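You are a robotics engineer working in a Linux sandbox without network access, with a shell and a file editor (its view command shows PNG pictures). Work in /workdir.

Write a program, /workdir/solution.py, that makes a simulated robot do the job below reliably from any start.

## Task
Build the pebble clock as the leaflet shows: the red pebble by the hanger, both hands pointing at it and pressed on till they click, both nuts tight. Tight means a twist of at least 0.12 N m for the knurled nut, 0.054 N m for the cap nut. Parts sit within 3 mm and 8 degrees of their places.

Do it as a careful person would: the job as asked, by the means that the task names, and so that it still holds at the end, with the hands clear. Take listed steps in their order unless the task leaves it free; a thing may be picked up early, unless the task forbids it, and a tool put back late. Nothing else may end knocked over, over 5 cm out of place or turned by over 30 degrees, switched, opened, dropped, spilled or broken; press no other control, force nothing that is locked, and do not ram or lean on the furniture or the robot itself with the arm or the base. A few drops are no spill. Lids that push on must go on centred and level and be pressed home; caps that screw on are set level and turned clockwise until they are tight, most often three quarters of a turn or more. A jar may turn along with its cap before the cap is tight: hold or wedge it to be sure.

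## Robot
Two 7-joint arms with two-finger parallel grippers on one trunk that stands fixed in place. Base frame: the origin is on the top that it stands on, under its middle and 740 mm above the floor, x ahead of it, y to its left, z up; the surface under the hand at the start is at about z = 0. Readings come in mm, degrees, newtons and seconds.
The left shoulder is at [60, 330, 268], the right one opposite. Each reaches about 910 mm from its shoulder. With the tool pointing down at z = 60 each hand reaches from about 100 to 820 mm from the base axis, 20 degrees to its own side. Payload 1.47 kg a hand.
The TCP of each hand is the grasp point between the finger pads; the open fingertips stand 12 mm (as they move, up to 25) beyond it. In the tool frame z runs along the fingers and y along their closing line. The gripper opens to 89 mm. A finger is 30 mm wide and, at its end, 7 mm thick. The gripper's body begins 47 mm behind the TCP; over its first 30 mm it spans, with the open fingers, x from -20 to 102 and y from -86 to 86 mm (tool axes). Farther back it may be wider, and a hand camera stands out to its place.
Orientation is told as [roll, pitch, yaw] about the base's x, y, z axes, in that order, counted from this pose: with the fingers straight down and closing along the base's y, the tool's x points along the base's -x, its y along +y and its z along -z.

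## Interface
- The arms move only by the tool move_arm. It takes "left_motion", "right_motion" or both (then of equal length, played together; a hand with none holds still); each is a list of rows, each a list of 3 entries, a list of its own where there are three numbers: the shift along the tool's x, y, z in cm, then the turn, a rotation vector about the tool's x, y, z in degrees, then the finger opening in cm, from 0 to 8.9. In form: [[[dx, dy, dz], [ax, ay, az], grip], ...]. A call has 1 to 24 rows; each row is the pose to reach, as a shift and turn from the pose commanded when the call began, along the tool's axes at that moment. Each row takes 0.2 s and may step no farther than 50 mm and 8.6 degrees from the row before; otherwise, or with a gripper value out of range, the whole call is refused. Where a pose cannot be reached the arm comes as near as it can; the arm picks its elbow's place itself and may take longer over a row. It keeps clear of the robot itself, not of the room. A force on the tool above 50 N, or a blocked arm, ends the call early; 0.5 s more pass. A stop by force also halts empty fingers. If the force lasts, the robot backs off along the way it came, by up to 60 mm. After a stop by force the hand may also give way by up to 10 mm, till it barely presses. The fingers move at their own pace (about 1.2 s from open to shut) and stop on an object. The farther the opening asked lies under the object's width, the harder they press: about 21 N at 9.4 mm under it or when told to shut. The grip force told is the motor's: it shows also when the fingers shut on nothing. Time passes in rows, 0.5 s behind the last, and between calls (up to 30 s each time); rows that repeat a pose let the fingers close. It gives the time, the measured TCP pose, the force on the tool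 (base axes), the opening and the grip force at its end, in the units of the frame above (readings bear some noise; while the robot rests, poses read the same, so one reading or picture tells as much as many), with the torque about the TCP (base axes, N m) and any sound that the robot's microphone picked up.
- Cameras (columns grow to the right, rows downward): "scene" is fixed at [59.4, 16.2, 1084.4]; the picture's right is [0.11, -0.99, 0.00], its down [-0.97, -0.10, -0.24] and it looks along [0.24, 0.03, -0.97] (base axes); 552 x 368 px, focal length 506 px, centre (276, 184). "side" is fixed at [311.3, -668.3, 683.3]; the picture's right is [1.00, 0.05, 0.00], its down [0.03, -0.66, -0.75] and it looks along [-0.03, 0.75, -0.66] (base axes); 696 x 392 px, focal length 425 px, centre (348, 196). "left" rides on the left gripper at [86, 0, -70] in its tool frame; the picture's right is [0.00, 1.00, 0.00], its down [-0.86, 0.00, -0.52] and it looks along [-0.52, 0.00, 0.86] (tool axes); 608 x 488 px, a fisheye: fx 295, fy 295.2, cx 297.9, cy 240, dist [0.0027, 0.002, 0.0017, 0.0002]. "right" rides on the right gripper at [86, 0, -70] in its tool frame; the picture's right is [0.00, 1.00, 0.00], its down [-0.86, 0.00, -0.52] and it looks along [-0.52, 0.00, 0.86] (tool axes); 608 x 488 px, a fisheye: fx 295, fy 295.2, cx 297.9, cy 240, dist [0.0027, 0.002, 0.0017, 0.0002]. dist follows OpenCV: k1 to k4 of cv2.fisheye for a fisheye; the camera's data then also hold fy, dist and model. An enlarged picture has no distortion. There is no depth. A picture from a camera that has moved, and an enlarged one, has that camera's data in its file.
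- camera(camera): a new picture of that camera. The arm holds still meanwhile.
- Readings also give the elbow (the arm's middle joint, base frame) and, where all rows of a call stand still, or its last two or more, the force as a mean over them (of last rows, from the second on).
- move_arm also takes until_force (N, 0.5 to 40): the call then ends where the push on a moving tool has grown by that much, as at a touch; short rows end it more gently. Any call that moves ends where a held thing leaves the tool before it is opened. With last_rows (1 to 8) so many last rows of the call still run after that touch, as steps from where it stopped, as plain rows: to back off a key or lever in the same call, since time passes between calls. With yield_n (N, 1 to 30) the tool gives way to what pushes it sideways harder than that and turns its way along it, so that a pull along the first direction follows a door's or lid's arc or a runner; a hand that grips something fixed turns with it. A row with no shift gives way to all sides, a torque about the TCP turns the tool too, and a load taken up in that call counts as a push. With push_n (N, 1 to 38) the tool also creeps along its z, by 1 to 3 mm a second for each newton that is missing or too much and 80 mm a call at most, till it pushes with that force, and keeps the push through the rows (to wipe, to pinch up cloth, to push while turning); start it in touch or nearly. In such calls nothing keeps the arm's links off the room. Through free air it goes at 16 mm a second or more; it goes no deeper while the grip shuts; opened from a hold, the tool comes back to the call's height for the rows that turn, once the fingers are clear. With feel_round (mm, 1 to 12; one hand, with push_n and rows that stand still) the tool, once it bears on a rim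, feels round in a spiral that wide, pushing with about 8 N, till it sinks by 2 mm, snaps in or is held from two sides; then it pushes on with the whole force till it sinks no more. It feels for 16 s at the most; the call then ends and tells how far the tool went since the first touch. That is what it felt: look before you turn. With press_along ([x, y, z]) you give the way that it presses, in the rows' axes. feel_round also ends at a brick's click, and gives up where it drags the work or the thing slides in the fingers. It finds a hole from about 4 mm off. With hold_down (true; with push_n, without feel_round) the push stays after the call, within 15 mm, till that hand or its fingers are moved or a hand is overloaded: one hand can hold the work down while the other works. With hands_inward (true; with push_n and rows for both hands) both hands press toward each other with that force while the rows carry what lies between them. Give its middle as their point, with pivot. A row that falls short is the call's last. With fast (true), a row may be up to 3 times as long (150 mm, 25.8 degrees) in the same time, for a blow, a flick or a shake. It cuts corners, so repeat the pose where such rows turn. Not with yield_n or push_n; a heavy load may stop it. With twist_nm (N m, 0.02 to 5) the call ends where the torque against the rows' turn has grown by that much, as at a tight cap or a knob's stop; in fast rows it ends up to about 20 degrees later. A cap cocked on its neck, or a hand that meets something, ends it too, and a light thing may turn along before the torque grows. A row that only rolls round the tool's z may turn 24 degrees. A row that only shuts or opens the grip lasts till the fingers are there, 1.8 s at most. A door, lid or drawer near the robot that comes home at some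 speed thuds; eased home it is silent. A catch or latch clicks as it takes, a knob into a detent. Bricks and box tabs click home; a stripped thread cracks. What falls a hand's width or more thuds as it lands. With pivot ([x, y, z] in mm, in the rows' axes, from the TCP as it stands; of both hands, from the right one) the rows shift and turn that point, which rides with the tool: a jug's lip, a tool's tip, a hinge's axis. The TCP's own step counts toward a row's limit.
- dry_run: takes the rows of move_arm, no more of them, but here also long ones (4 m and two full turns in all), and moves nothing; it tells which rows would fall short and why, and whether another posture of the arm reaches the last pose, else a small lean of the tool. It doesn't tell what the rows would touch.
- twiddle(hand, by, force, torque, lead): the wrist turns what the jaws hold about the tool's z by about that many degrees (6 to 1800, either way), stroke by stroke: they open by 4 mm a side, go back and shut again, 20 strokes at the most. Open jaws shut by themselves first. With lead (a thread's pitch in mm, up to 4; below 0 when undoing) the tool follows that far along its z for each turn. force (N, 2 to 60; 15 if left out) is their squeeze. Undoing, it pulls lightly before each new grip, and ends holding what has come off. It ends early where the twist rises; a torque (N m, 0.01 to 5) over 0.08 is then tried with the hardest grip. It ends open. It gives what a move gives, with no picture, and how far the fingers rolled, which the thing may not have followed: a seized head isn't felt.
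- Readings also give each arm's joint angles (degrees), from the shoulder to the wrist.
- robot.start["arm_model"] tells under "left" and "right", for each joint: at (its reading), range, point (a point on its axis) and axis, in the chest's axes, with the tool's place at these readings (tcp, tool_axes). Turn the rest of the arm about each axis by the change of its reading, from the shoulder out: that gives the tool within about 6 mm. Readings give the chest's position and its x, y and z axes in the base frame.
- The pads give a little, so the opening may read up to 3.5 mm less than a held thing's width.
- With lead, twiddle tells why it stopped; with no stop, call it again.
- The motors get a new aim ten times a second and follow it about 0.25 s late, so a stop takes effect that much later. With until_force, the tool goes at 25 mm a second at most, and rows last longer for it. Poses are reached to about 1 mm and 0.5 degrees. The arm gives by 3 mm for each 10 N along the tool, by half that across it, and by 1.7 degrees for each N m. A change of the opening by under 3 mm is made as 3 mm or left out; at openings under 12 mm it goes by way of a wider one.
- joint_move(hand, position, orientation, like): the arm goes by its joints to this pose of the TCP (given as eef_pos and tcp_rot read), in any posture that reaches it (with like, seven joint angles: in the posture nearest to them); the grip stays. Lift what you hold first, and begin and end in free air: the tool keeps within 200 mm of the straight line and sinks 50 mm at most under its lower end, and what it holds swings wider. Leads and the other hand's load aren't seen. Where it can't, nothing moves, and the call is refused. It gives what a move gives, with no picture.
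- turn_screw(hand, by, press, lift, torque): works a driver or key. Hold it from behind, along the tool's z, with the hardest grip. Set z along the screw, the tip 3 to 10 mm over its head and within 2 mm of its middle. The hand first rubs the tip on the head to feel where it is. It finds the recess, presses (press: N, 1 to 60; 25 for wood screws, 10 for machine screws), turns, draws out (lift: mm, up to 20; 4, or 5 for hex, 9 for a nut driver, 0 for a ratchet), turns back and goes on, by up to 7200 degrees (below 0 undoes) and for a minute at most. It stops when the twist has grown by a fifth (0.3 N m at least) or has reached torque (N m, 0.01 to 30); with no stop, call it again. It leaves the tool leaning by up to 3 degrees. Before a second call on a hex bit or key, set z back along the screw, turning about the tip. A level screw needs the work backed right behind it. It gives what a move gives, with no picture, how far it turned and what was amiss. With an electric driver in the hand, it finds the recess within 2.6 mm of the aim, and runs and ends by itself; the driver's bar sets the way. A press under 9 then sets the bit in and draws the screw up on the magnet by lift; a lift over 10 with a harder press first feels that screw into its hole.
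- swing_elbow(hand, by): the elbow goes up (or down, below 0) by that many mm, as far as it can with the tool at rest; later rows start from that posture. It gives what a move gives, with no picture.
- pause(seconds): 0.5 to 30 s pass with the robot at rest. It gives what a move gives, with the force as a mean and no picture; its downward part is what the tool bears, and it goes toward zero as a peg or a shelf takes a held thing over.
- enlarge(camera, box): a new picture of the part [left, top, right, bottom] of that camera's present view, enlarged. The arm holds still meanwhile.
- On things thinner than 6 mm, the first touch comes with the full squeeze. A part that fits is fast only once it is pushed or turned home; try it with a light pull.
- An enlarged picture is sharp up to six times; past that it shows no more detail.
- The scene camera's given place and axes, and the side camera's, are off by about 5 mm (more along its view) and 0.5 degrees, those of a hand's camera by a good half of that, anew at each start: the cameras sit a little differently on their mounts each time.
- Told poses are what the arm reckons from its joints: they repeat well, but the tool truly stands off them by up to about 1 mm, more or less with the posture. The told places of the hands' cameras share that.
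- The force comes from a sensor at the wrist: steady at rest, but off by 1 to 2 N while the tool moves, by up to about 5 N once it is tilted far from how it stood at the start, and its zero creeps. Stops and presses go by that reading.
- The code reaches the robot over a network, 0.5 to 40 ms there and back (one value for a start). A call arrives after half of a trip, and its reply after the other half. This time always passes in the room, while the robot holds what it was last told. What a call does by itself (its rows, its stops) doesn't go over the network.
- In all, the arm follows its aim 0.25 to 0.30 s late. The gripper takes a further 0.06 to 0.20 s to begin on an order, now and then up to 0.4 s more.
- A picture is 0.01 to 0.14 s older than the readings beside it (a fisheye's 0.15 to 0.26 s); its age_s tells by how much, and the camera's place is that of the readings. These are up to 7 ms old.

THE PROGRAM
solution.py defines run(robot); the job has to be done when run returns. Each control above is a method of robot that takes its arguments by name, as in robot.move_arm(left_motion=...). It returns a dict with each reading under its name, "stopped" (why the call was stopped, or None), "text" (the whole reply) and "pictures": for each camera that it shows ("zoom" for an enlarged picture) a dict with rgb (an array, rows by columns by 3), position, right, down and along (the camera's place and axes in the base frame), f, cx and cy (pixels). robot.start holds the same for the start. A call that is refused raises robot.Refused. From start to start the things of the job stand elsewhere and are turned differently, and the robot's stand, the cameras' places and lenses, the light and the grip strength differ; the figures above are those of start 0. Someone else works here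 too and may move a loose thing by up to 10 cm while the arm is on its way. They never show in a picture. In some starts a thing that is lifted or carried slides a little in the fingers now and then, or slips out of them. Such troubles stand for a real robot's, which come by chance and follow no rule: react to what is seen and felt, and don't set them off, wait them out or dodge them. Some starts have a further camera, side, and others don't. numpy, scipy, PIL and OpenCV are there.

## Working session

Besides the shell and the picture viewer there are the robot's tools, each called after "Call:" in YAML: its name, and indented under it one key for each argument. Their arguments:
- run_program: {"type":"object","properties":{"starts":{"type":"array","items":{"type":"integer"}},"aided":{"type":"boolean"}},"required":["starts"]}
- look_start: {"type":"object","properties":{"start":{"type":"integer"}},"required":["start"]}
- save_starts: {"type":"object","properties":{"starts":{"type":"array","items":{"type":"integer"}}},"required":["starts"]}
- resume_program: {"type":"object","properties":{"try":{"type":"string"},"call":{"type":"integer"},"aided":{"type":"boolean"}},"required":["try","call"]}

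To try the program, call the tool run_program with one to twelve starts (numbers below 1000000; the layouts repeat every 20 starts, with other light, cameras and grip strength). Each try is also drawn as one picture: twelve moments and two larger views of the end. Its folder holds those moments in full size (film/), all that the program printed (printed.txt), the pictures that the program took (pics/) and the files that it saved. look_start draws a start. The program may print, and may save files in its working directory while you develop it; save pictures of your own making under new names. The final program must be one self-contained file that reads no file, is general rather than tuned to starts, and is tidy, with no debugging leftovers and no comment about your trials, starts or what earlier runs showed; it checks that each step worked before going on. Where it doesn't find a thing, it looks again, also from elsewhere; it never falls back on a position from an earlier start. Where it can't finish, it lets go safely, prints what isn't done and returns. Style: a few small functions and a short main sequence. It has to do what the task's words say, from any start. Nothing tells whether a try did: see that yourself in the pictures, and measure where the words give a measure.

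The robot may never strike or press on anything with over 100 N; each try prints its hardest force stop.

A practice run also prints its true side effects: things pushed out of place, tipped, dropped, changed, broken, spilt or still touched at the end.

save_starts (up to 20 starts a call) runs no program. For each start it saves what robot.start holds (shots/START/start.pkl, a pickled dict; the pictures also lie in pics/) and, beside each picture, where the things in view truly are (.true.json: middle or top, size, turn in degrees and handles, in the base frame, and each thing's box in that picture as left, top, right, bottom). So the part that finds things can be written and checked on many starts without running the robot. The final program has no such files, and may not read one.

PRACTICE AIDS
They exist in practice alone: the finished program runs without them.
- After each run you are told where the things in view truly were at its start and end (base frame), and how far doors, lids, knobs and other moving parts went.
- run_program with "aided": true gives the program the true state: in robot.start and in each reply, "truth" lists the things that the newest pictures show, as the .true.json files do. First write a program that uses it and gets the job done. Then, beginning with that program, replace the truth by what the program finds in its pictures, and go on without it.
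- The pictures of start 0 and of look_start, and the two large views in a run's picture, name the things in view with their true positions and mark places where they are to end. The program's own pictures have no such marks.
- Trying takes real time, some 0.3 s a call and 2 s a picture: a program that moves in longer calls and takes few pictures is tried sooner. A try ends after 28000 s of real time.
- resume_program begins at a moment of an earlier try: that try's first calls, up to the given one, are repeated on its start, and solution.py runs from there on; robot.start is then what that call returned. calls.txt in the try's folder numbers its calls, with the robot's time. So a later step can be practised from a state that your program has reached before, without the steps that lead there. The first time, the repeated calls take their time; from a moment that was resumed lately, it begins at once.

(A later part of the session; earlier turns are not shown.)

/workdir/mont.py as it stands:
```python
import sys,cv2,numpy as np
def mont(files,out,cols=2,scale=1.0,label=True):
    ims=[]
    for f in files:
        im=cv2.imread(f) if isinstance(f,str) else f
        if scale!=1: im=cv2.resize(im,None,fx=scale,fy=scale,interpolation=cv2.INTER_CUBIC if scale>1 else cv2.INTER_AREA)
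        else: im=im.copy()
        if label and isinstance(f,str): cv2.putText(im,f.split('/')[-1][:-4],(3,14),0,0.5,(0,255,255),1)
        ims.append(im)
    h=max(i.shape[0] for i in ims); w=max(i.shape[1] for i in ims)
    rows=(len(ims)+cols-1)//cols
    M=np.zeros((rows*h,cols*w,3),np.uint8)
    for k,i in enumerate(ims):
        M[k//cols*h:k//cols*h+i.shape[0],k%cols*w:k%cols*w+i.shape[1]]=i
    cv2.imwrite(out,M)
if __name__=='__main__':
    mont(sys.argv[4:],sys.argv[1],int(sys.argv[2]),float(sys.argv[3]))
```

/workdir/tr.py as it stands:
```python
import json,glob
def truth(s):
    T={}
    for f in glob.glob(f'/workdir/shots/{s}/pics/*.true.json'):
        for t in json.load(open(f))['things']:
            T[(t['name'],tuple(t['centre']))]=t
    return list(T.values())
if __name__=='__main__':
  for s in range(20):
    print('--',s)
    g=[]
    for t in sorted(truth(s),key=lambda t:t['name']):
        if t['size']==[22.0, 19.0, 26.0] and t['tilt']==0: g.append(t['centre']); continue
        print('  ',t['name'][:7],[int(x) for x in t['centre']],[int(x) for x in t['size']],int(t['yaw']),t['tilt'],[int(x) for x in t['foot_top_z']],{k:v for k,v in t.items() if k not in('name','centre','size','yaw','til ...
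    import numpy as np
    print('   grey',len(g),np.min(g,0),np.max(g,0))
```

Call:
run_program:
  starts: [3,2,0,7,4,6,10,13]
  aided: true

```text
start 3: the program ran to its end; ended at 1503 s after 786 calls; force stops 0; side effects: none; picture: runs/039_start3/film.png
truly, at the start (base frame, mm): clock dial middle [341.0, 68.0, 33.0], turned -95.0 degrees; pegged pebble middle [341.0, -223.0, 24.0], turned -157.0 degrees; pegged pebble middle [264.0, 366.0, 23.0], turned 85.0 degrees; pegged pebble middle [264.0, 310.0, 23.0], turned -155.0 degrees; pegged pebble middle [336.0, -282.0, 24.0], turned 9.0 degrees; pegged pebble middle [264.0, 254.0, 23.0], turned 43.0 degrees; pegged pebble middle [320.0, 366.0, 23.0], turned -129.0 degrees; pegged pebble middle [417.0, -111.0, 14.0], turned 42.0 degrees; pegged pebble middle [320.0, 310.0, 23.0], turned -136.0 degrees; pegged pebble middle [320.0, 254.0, 23.0], turned 129.0 degrees; pegged pebble middle [480.0, -230.0, 14.0], turned 42.0 degrees; pegged pebble middle [376.0, 366.0, 23.0], turned 177.0 degrees; pegged pebble middle [376.0, 310.0, 23.0], turned -177.0 degrees; knurled nut middle [281.0, -226.0, 18.0], turned 86.0 degrees; hour hand middle [227.0, -155.0, 13.0], turned -60.0 degrees; minute hand middle [244.0, -332.0, 13.0], turned -96.0 degrees
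truly, at the end (base frame, mm): clock dial middle [339.0, 70.0, 33.0], turned -95.0 degrees; pegged pebble middle [393.0, 65.0, 38.0], turned 149.0 degrees; pegged pebble middle [297.0, 132.0, 37.0], turned 87.0 degrees; pegged pebble middle [380.0, 32.0, 37.0], turned -150.0 degrees; pegged pebble middle [331.0, 139.0, 38.0], turned 10.0 degrees; pegged pebble middle [264.0, 43.0, 37.0], turned 49.0 degrees; pegged pebble middle [365.0, 127.0, 37.0], turned -129.0 degrees; pegged pebble middle [256.0, 77.0, 38.0], turned 27.0 degrees; pegged pebble middle [387.0, 100.0, 37.0], turned -119.0 degrees; pegged pebble middle [354.0, 10.0, 37.0], turned 128.0 degrees; pegged pebble middle [319.0, 4.0, 38.0], turned 27.0 degrees; pegged pebble middle [270.0, 111.0, 37.0], turned -163.0 degrees; pegged pebble middle [286.0, 16.0, 37.0], turned 114.0 degrees; knurled nut middle [325.0, 71.0, 38.0], turned 87.0 degrees; hour hand middle [340.0, 70.0, 48.0], turned -96.0 degrees; minute hand middle [348.0, 69.0, 57.0], turned -95.0 degrees
Looking again: the right camera could not be calibrated
Looking again: the grey pebble was not found
Looking again: it found no way there; nothing moved
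Looking again: the left arm has no free way
Looking again: the left arm did not get where it should
The clock is built.
1322  1503 end

start 2: the program ran to its end; ended at 1196 s after 641 calls; force stops 0; side effects: none; picture: runs/039_start2/film.png
truly, at the start (base frame, mm): clock dial middle [237.0, 38.0, 33.0], turned -82.0 degrees; pegged pebble middle [300.0, -200.0, 24.0], turned -152.0 degrees; pegged pebble middle [217.0, 367.0, 23.0], turned 85.0 degrees; pegged pebble middle [216.0, 311.0, 23.0], turned -156.0 degrees; pegged pebble middle [300.0, -260.0, 24.0], turned 14.0 degrees; pegged pebble middle [216.0, 255.0, 23.0], turned 42.0 degrees; pegged pebble middle [273.0, 366.0, 23.0], turned -130.0 degrees; pegged pebble middle [321.0, -154.0, 22.0], turned -167.0 degrees; pegged pebble middle [272.0, 310.0, 23.0], turned -137.0 degrees; pegged pebble middle [272.0, 254.0, 23.0], turned 128.0 degrees; pegged pebble middle [430.0, -248.0, 14.0], turned -26.0 degrees; pegged pebble middle [329.0, 366.0, 23.0], turned 176.0 degrees; pegged pebble middle [328.0, 310.0, 23.0], turned -178.0 degrees; knurled nut middle [240.0, -208.0, 18.0], turned 90.0 degrees; hour hand middle [185.0, -123.0, 6.0], turned -2.0 degrees; minute hand middle [184.0, -389.0, 5.0], turned 136.0 degrees
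truly, at the end (base frame, mm): clock dial middle [237.0, 39.0, 33.0], turned -82.0 degrees; pegged pebble middle [289.0, 47.0, 38.0], turned -158.0 degrees; pegged pebble middle [217.0, 367.0, 23.0], turned 85.0 degrees; pegged pebble middle [216.0, 311.0, 23.0], turned -156.0 degrees; pegged pebble middle [232.0, -31.0, 38.0], turned 28.0 degrees; pegged pebble middle [197.0, -27.0, 37.0], turned 30.0 degrees; pegged pebble middle [273.0, 366.0, 23.0], turned -130.0 degrees; pegged pebble middle [214.0, 103.0, 38.0], turned -153.0 degrees; pegged pebble middle [159.0, 61.0, 37.0], turned -121.0 degrees; pegged pebble middle [265.0, -17.0, 37.0], turned 112.0 degrees; pegged pebble middle [155.0, 26.0, 38.0], turned 1.0 degrees; pegged pebble middle [329.0, 366.0, 23.0], turned 176.0 degrees; pegged pebble middle [328.0, 310.0, 23.0], turned -178.0 degrees; knurled nut middle [223.0, 37.0, 38.0], turned 89.0 degrees; hour hand middle [185.0, -123.0, 6.0], turned -2.0 degrees; minute hand middle [184.0, -389.0, 5.0], turned 136.0 degrees
Looking again: it found no way there; nothing moved
Looking again: it found no way there; nothing moved
Looking again: it found no way there; nothing moved
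Looking again: it found no way there; nothing moved
Looking again: it found no way there; nothing moved
Looking again: it found no way there; nothing moved
Looking again: it found no way there; nothing moved
Looking again: it found no way there; nothing moved
Looking again: the right arm did not get where it should
Looking again: it found no way there; nothing moved
Looking again: it found no way there; nothing moved
Looking again: the right arm did not get where it should
Looking again: the right arm did not get where it should
Looking again: the right arm did not get where it should
Looking again: the right arm did not get where it should
Looking again: the right arm did not get where it should
Looking again: the right arm did not get where it should
Looking again: the right arm did not get where it should
Looking again: the right arm did not get where it should
Looking again: the right arm did not get where it should
Not done: grey pebble, grey pebble, grey pebble, grey pebble, grey pebble, hour hand, minute hand, cap nut
1057  1196 end

start 0: the program ran to its end; ended at 2386 s after 1375 calls; force stops 1, the hardest at 50 N; side effects: none; picture: runs/039_start0/film.png
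truly, at the start (base frame, mm): clock dial middle [315.0, 71.0, 33.0], turned -95.0 degrees; pegged pebble middle [360.0, -212.0, 24.0], turned -168.0 degrees; pegged pebble middle [264.0, 366.0, 23.0], turned 85.0 degrees; pegged pebble middle [264.0, 310.0, 23.0], turned -155.0 degrees; pegged pebble middle [300.0, -285.0, 17.0], turned 76.0 degrees; pegged pebble middle [264.0, 254.0, 23.0], turned 43.0 degrees; pegged pebble middle [320.0, 366.0, 23.0], turned -129.0 degrees; pegged pebble middle [402.0, -136.0, 14.0], turned -154.0 degrees; pegged pebble middle [320.0, 310.0, 23.0], turned -136.0 degrees; pegged pebble middle [320.0, 254.0, 23.0], turned 129.0 degrees; pegged pebble middle [399.0, -284.0, 24.0], turned -113.0 degrees; pegged pebble middle [376.0, 366.0, 23.0], turned 177.0 degrees; pegged pebble middle [376.0, 310.0, 23.0], turned -177.0 degrees; knurled nut middle [300.0, -203.0, 18.0], turned 74.0 degrees; hour hand middle [229.0, -96.0, 5.0], turned -125.0 degrees; minute hand middle [214.0, -297.0, 15.0], turned -55.0 degrees
truly, at the end (base frame, mm): clock dial middle [316.0, 71.0, 33.0], turned -95.0 degrees; pegged pebble middle [368.0, 66.0, 38.0], turned -168.0 degrees; pegged pebble middle [273.0, 133.0, 37.0], turned 78.0 degrees; pegged pebble middle [340.0, 128.0, 37.0], turned -156.0 degrees; pegged pebble middle [296.0, 5.0, 38.0], turned -117.0 degrees; pegged pebble middle [241.0, 42.0, 37.0], turned 43.0 degrees; pegged pebble middle [362.0, 101.0, 37.0], turned -144.0 degrees; pegged pebble middle [234.0, 77.0, 38.0], turned -155.0 degrees; pegged pebble middle [263.0, 15.0, 37.0], turned -121.0 degrees; pegged pebble middle [358.0, 33.0, 37.0], turned 99.0 degrees; pegged pebble middle [307.0, 140.0, 38.0], turned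 -112.0 degrees; pegged pebble middle [245.0, 111.0, 37.0], turned -155.0 degrees; pegged pebble middle [331.0, 10.0, 37.0], turned 154.0 degrees; knurled nut middle [301.0, 72.0, 38.0], turned 71.0 degrees; hour hand middle [316.0, 70.0, 48.0], turned -95.0 degrees; minute hand middle [214.0, -297.0, 15.0], turned -55.0 degrees
Looking again: the dial has moved
Looking again: it found no way there; nothing moved
Looking again: the black pebble is not in the fingers
Looking again: it found no way there; nothing moved
Looking again: the right arm did not get where it should
Looking again: the dial has moved
Looking again: it found no way there; nothing moved
Looking again: the left arm has no free way
Looking again: it found no way there; nothing moved
Looking again: the left arm has no free way
Looking again: the left arm did not get where it should
Looking again: the left arm has no free way
Looking again: the left arm did not get where it should
Looking again: the left arm has no free way
Looking again: the left arm has no free way
Looking again: it found no way there; nothing moved
Looking again: the left arm has no free way
Looking again: the left arm has no free way
Looking again: it found no way there; nothing moved
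Looking again: it found no way there; nothing moved
Not done: minute hand, cap nut
1928  2385 end

start 7: the program ran to its end; ended at 1344 s after 740 calls; force stops 0; side effects: none; picture: runs/039_start7/film.png
truly, at the start (base frame, mm): clock dial middle [281.0, -6.0, 33.0], turned -10.0 degrees; pegged pebble middle [287.0, -149.0, 11.0], turned 21.0 degrees; pegged pebble middle [214.0, 316.0, 23.0], turned 85.0 degrees; pegged pebble middle [214.0, 260.0, 23.0], turned -155.0 degrees; pegged pebble middle [299.0, -310.0, 24.0], turned 14.0 degrees; pegged pebble middle [214.0, 204.0, 23.0], turned 43.0 degrees; pegged pebble middle [270.0, 316.0, 23.0], turned -129.0 degrees; pegged pebble middle [413.0, -211.0, 14.0], turned 98.0 degrees; pegged pebble middle [270.0, 260.0, 23.0], turned -136.0 degrees; pegged pebble middle [270.0, 204.0, 23.0], turned 129.0 degrees; pegged pebble middle [411.0, -320.0, 14.0], turned -143.0 degrees; pegged pebble middle [326.0, 316.0, 23.0], turned 177.0 degrees; pegged pebble middle [326.0, 260.0, 23.0], turned -177.0 degrees; knurled nut middle [240.0, -258.0, 18.0], turned 90.0 degrees; hour hand middle [169.0, -209.0, 13.0], turned -65.0 degrees; minute hand middle [62.0, -188.0, 5.0], turned -48.0 degrees
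truly, at the end (base frame, mm): clock dial middle [279.0, -2.0, 33.0], turned -9.0 degrees; pegged pebble middle [288.0, 50.0, 38.0], turned 44.0 degrees; pegged pebble middle [214.0, 316.0, 23.0], turned 85.0 degrees; pegged pebble middle [214.0, 260.0, 23.0], turned -155.0 degrees; pegged pebble middle [344.0, -27.0, 38.0], turned -1.0 degrees; pegged pebble middle [342.0, 7.0, 37.0], turned 59.0 degrees; pegged pebble middle [270.0, 316.0, 23.0], turned -129.0 degrees; pegged pebble middle [265.0, -85.0, 38.0], turned 102.0 degrees; pegged pebble middle [270.0, 260.0, 23.0], turned -136.0 degrees; pegged pebble middle [270.0, 204.0, 23.0], turned 129.0 degrees; pegged pebble middle [210.0, -6.0, 38.0], turned -146.0 degrees; pegged pebble middle [326.0, 316.0, 23.0], turned 177.0 degrees; pegged pebble middle [326.0, 260.0, 23.0], turned -177.0 degrees; knurled nut middle [277.0, -17.0, 38.0], turned 98.0 degrees; hour hand middle [168.0, -211.0, 13.0], turned -65.0 degrees; minute hand middle [62.0, -188.0, 5.0], turned -48.0 degrees
Looking again: the right camera could not be calibrated
Looking again: the left camera could not be calibrated
Looking again: the left arm did not get where it should
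Looking again: the left arm did not get where it should
Looking again: it found no way there; nothing moved
Looking again: the black pebble is not in the fingers
Looking again: it found no way there; nothing moved
Looking again: it found no way there; nothing moved
Looking again: it found no way there; nothing moved
Looking again: it found no way there; nothing moved
Looking again: it found no way there; nothing moved
Looking again: the right arm did not get where it should
Looking again: the right arm did not get where it should
Looking again: the right arm did not get where it should
Looking again: the right arm did not get where it should
Looking again: the right arm did not get where it should
Looking again: the right arm did not get where it should
Looking again: the right arm did not get where it should
Looking again: the right arm did not get where it should
Looking again: the right arm did not get where it should
Not done: grey pebble, grey pebble, grey pebble, grey pebble, grey pebble, grey pebble, grey pebble, hour hand, minute hand, cap nut
1101  1344 end

start 4: the program ran to its end; ended at 1330 s after 675 calls; force stops 0; side effects: none; picture: runs/039_start4/film.png
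truly, at the start (base frame, mm): clock dial middle [306.0, 75.0, 33.0], turned -90.0 degrees; pegged pebble middle [350.0, -200.0, 24.0], turned -152.0 degrees; pegged pebble middle [265.0, 365.0, 23.0], turned 84.0 degrees; pegged pebble middle [263.0, 309.0, 23.0], turned -157.0 degrees; pegged pebble middle [350.0, -260.0, 24.0], turned 14.0 degrees; pegged pebble middle [262.0, 253.0, 23.0], turned 41.0 degrees; pegged pebble middle [320.0, 363.0, 23.0], turned -131.0 degrees; pegged pebble middle [425.0, -61.0, 10.0], turned -48.0 degrees; pegged pebble middle [319.0, 307.0, 23.0], turned -138.0 degrees; pegged pebble middle [318.0, 251.0, 23.0], turned 127.0 degrees; pegged pebble middle [476.0, -228.0, 14.0], turned -66.0 degrees; pegged pebble middle [377.0, 362.0, 23.0], turned 175.0 degrees; pegged pebble middle [375.0, 306.0, 23.0], turned -179.0 degrees; knurled nut middle [290.0, -208.0, 18.0], turned 90.0 degrees; hour hand middle [300.0, -94.0, 5.0], turned 85.0 degrees; minute hand middle [205.0, -355.0, 5.0], turned 95.0 degrees
truly, at the end (base frame, mm): clock dial middle [306.0, 75.0, 33.0], turned -90.0 degrees; pegged pebble middle [358.0, 76.0, 38.0], turned 178.0 degrees; pegged pebble middle [258.0, 16.0, 37.0], turned 54.0 degrees; pegged pebble middle [325.0, 16.0, 37.0], turned 159.0 degrees; pegged pebble middle [292.0, 7.0, 38.0], turned 14.0 degrees; pegged pebble middle [351.0, 40.0, 37.0], turned 45.0 degrees; pegged pebble middle [257.0, 133.0, 37.0], turned -130.0 degrees; pegged pebble middle [291.0, 142.0, 38.0], turned 40.0 degrees; pegged pebble middle [233.0, 41.0, 37.0], turned -136.0 degrees; pegged pebble middle [325.0, 134.0, 37.0], turned 127.0 degrees; pegged pebble middle [224.0, 75.0, 38.0], turned -65.0 degrees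; pegged pebble middle [233.0, 108.0, 37.0], turned 114.0 degrees; pegged pebble middle [350.0, 110.0, 37.0], turned -112.0 degrees; knurled nut middle [291.0, 75.0, 38.0], turned 88.0 degrees; hour hand middle [306.0, 75.0, 48.0], turned -90.0 degrees; minute hand middle [314.0, 74.0, 57.0], turned -91.0 degrees
The clock is built.
1099  1330 end

start 6: the program ran to its end; ended at 1548 s after 814 calls; force stops 0; side effects: none; picture: runs/039_start6/film.png
truly, at the start (base frame, mm): clock dial middle [332.0, 36.0, 33.0], turned -100.0 degrees; pegged pebble middle [342.0, -208.0, 24.0], turned -141.0 degrees; pegged pebble middle [264.0, 366.0, 23.0], turned 85.0 degrees; pegged pebble middle [264.0, 310.0, 23.0], turned -155.0 degrees; pegged pebble middle [354.0, -266.0, 24.0], turned 26.0 degrees; pegged pebble middle [264.0, 254.0, 23.0], turned 43.0 degrees; pegged pebble middle [320.0, 366.0, 23.0], turned -129.0 degrees; pegged pebble middle [404.0, -138.0, 22.0], turned -125.0 degrees; pegged pebble middle [320.0, 310.0, 23.0], turned -136.0 degrees; pegged pebble middle [320.0, 254.0, 23.0], turned 129.0 degrees; pegged pebble middle [409.0, -255.0, 24.0], turned -86.0 degrees; pegged pebble middle [376.0, 366.0, 23.0], turned 177.0 degrees; pegged pebble middle [376.0, 310.0, 23.0], turned -177.0 degrees; knurled nut middle [285.0, -228.0, 18.0], turned 102.0 degrees; hour hand middle [103.0, -77.0, 5.0], turned 23.0 degrees; minute hand middle [202.0, -336.0, 9.0], turned 70.0 degrees
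truly, at the end (base frame, mm): clock dial middle [332.0, 37.0, 33.0], turned -99.0 degrees; pegged pebble middle [386.0, 29.0, 38.0], turned 31.0 degrees; pegged pebble middle [264.0, 83.0, 37.0], turned -49.0 degrees; pegged pebble middle [254.0, 16.0, 37.0], turned -155.0 degrees; pegged pebble middle [307.0, -27.0, 38.0], turned 25.0 degrees; pegged pebble middle [382.0, 64.0, 37.0], turned 44.0 degrees; pegged pebble middle [293.0, 103.0, 37.0], turned -130.0 degrees; pegged pebble middle [330.0, 108.0, 38.0], turned -111.0 degrees; pegged pebble middle [275.0, -13.0, 37.0], turned -120.0 degrees; pegged pebble middle [342.0, -23.0, 37.0], turned 129.0 degrees; pegged pebble middle [250.0, 52.0, 38.0], turned -72.0 degrees; pegged pebble middle [370.0, -3.0, 37.0], turned -163.0 degrees; pegged pebble middle [362.0, 93.0, 37.0], turned 134.0 degrees; knurled nut middle [318.0, 40.0, 38.0], turned 93.0 degrees; hour hand middle [333.0, 38.0, 48.0], turned -97.0 degrees; minute hand middle [341.0, 36.0, 57.0], turned -100.0 degrees
Looking again: the red pebble is not where it was let go
Looking again: it found no way there; nothing moved
Looking again: the left arm has no free way
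Looking again: the left arm has no free way
The clock is built.
1324  1547 end

start 10: the program ran to its end; ended at 1859 s after 1042 calls; force stops 0; side effects: none; picture: runs/039_start10/film.png
truly, at the start (base frame, mm): clock dial middle [296.0, 48.0, 33.0], turned -92.0 degrees; pegged pebble middle [358.0, -221.0, 24.0], turned -157.0 degrees; pegged pebble middle [264.0, 366.0, 23.0], turned 85.0 degrees; pegged pebble middle [264.0, 310.0, 23.0], turned -155.0 degrees; pegged pebble middle [353.0, -281.0, 24.0], turned 9.0 degrees; pegged pebble middle [264.0, 254.0, 23.0], turned 43.0 degrees; pegged pebble middle [320.0, 366.0, 23.0], turned -129.0 degrees; pegged pebble middle [401.0, -106.0, 14.0], turned 96.0 degrees; pegged pebble middle [320.0, 310.0, 23.0], turned -136.0 degrees; pegged pebble middle [320.0, 254.0, 23.0], turned 129.0 degrees; pegged pebble middle [456.0, -306.0, 14.0], turned 55.0 degrees; pegged pebble middle [376.0, 366.0, 23.0], turned 177.0 degrees; pegged pebble middle [376.0, 310.0, 23.0], turned -177.0 degrees; knurled nut middle [298.0, -224.0, 18.0], turned 86.0 degrees; hour hand middle [203.0, -142.0, 6.0], turned 95.0 degrees; minute hand middle [226.0, -308.0, 13.0], turned -81.0 degrees
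truly, at the end (base frame, mm): clock dial middle [296.0, 48.0, 33.0], turned -92.0 degrees; pegged pebble middle [349.0, 45.0, 38.0], turned -169.0 degrees; pegged pebble middle [245.0, -10.0, 37.0], turned 41.0 degrees; pegged pebble middle [251.0, 108.0, 37.0], turned -143.0 degrees; pegged pebble middle [213.0, 52.0, 38.0], turned 9.0 degrees; pegged pebble middle [222.0, 16.0, 37.0], turned 45.0 degrees; pegged pebble middle [224.0, 85.0, 37.0], turned -140.0 degrees; pegged pebble middle [279.0, -20.0, 38.0], turned 96.0 degrees; pegged pebble middle [342.0, 81.0, 37.0], turned -131.0 degrees; pegged pebble middle [318.0, 106.0, 37.0], turned 118.0 degrees; pegged pebble middle [284.0, 117.0, 38.0], turned -6.0 degrees; pegged pebble middle [313.0, -12.0, 37.0], turned 167.0 degrees; pegged pebble middle [338.0, 13.0, 37.0], turned -158.0 degrees; knurled nut middle [282.0, 49.0, 38.0], turned 82.0 degrees; hour hand middle [204.0, -133.0, 6.0], turned 84.0 degrees; minute hand middle [226.0, -308.0, 13.0], turned -81.0 degrees
Looking again: the grey pebble is no longer where it was
Looking again: the grey pebble is no longer where it was
Looking again: the grey pebble was not found
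Looking again: it found no way there; nothing moved
Looking again: it found no way there; nothing moved
Looking again: it found no way there; nothing moved
Looking again: it found no way there; nothing moved
Looking again: it found no way there; nothing moved
Looking again: it found no way there; nothing moved
Looking again: it found no way there; nothing moved
Looking again: it found no way there; nothing moved
Looking again: it found no way there; nothing moved
Looking again: it found no way there; nothing moved
Looking again: it found no way there; nothing moved
Looking again: it found no way there; nothing moved
Looking again: it found no way there; nothing moved
Looking again: it found no way there; nothing moved
Looking again: it found no way there; nothing moved
Looking again: it found no way there; nothing moved
Looking again: the left arm did not get where it should
Not done: hour hand, minute hand, cap nut
1515  1858 end

start 13: the program ran to its end; ended at 1888 s after 1101 calls; force stops 0; side effects: none; picture: runs/039_start13/film.png
truly, at the start (base frame, mm): clock dial middle [294.0, 50.0, 33.0], turned -87.0 degrees; pegged pebble middle [372.0, -209.0, 24.0], turned -147.0 degrees; pegged pebble middle [264.0, 366.0, 23.0], turned 85.0 degrees; pegged pebble middle [264.0, 310.0, 23.0], turned -155.0 degrees; pegged pebble middle [377.0, -269.0, 24.0], turned 19.0 degrees; pegged pebble middle [264.0, 254.0, 23.0], turned 43.0 degrees; pegged pebble middle [320.0, 366.0, 23.0], turned -129.0 degrees; pegged pebble middle [423.0, -110.0, 14.0], turned 2.0 degrees; pegged pebble middle [320.0, 310.0, 23.0], turned -136.0 degrees; pegged pebble middle [320.0, 254.0, 23.0], turned 129.0 degrees; pegged pebble middle [434.0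, -263.0, 24.0], turned -92.0 degrees; pegged pebble middle [376.0, 366.0, 23.0], turned 177.0 degrees; pegged pebble middle [376.0, 310.0, 23.0], turned -177.0 degrees; knurled nut middle [313.0, -223.0, 18.0], turned 95.0 degrees; hour hand middle [108.0, -129.0, 5.0], turned 154.0 degrees; minute hand middle [175.0, -240.0, 5.0], turned 34.0 degrees
truly, at the end (base frame, mm): clock dial middle [295.0, 50.0, 33.0], turned -87.0 degrees; pegged pebble middle [347.0, 54.0, 38.0], turned -148.0 degrees; pegged pebble middle [338.0, 86.0, 37.0], turned 54.0 degrees; pegged pebble middle [219.0, 81.0, 37.0], turned -148.0 degrees; pegged pebble middle [284.0, -19.0, 38.0], turned 31.0 degrees; pegged pebble middle [224.0, 12.0, 37.0], turned 79.0 degrees; pegged pebble middle [340.0, 20.0, 37.0], turned -157.0 degrees; pegged pebble middle [212.0, 45.0, 38.0], turned 3.0 degrees; pegged pebble middle [311.0, 110.0, 37.0], turned -57.0 degrees; pegged pebble middle [243.0, 107.0, 37.0], turned 180.0 degrees; pegged pebble middle [276.0, 118.0, 38.0], turned -92.0 degrees; pegged pebble middle [250.0, -10.0, 37.0], turned 118.0 degrees; pegged pebble middle [317.0, -7.0, 37.0], turned -127.0 degrees; knurled nut middle [280.0, 50.0, 38.0], turned 101.0 degrees; hour hand middle [296.0, 50.0, 48.0], turned -87.0 degrees; minute hand middle [196.0, -212.0, 5.0], turned -4.0 degrees
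Looking again: the left camera could not be calibrated
Looking again: it found no way there; nothing moved
Looking again: it found no way there; nothing moved
Looking again: it found no way there; nothing moved
Looking again: it found no way there; nothing moved
Looking again: it found no way there; nothing moved
Looking again: it found no way there; nothing moved
Looking again: it found no way there; nothing moved
Looking again: it found no way there; nothing moved
Looking again: it found no way there; nothing moved
Looking again: it found no way there; nothing moved
Looking again: it found no way there; nothing moved
Looking again: it found no way there; nothing moved
Looking again: it found no way there; nothing moved
Looking again: it found no way there; nothing moved
Looking again: it found no way there; nothing moved
Looking again: it found no way there; nothing moved
Looking again: it found no way there; nothing moved
Looking again: it found no way there; nothing moved
Looking again: the left arm did not get where it should
Not done: minute hand, cap nut
1563  1887 end
```

```bash
cd /workdir && ls && wc -l src/*.py dev.py off.py && cat mk.sh lg.sh && ls runs 2>/dev/null | tail -20; ls -d */ | head -50
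```

```text
base.py
cal.py
col.py
dev.py
e1.py
e10.py
e11.py
e12.py
e13.py
e14.py
e15.py
e16.py
e17.py
e2.py
e3.py
e4.py
e5.py
e6.py
e7.py
e8.py
e9.py
ed.py
exp1.py
exp2.py
gs.py
lg.sh
lib.py
m1.py
m2.py
mk.sh
mont.py
off.py
pics
radii.pkl
runs
shape.py
shape2.py
shape_black.pkl
shape_grey.pkl
shape_red.pkl
shots
solution.py
src
src_036
st.py
start0
t1.py
t10.py
t11.py
t12.py
t13.py
t14.py
t15.py
t16.py
t17.py
t2.py
t3.py
t4.py
t5.py
t6.py
t7.py
t8.py
t9.py
tr.py
v
x1.py
x2.py
   95 src/a_base.py
  132 src/b_kit.py
  221 src/c_see.py
  229 src/d_table.py
  217 src/e_arm.py
  182 src/f_plan.py
  446 src/g_job.py
  117 dev.py
   51 off.py
 1690 total
#!/bin/bash
# mk.sh -> clean solution.py;  mk.sh dev [opts] [RUNPREFIX NNNN] -> with harness (and a saved state)
cd /workdir
cat src/[a-g]_*.py > solution.py
if [ "$1" = dev ]; then printf '\nVERBOSE=False; ONLY=None; SKIP_GREY=False; DUMP=False; STATE=None\n%s\n' "$2" >> solution.py
  if [ -n "$3" ]; then printf 'N0=%d; STATE="%s"\n' $((10#$4)) "$(cat runs/$3*/$(printf %04d $((10#$4))).state)" >> solution.py; fi
  cat dev.py >> solution.py; fi
python3 -c "import runpy; runpy.run_path('solution.py')" && wc -l solution.py
#!/bin/bash
# lg.sh RUNPREFIX 'from pattern' nlines [occurrence]
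f=$(ls runs/$1*/log.txt | head -1); n=$(grep -n -- "$2" $f | sed -n "${4:-1}p" | cut -d: -f1)
tail -n +$n $f | grep -v " state \|  q #" | head -${3:-30} | sed -E "s/^ *[0-9]+ +[0-9]+ +//; s/np.float64//; s/'until_force'/uf/; s/'push_n'/pn/; s/'feel_round'/fr/; s/, / /g; s/-0\.0/0/g; s/\.0([] ,)])/\1/g; s/'force': 18 'torque': [0-9.]+ 'lead': [0-9.]+//" | cut -c1-${W:-190}
031_start12
032_start12
033_start12
034_start12
035_start12
036_start0
036_start2
036_start3
036_start7
037_start12
038_start15
038_start3
039_start0
039_start10
039_start13
039_start2
039_start3
039_start4
039_start6
039_start7
pics/
runs/
shots/
src/
src_036/
start0/
v/
```

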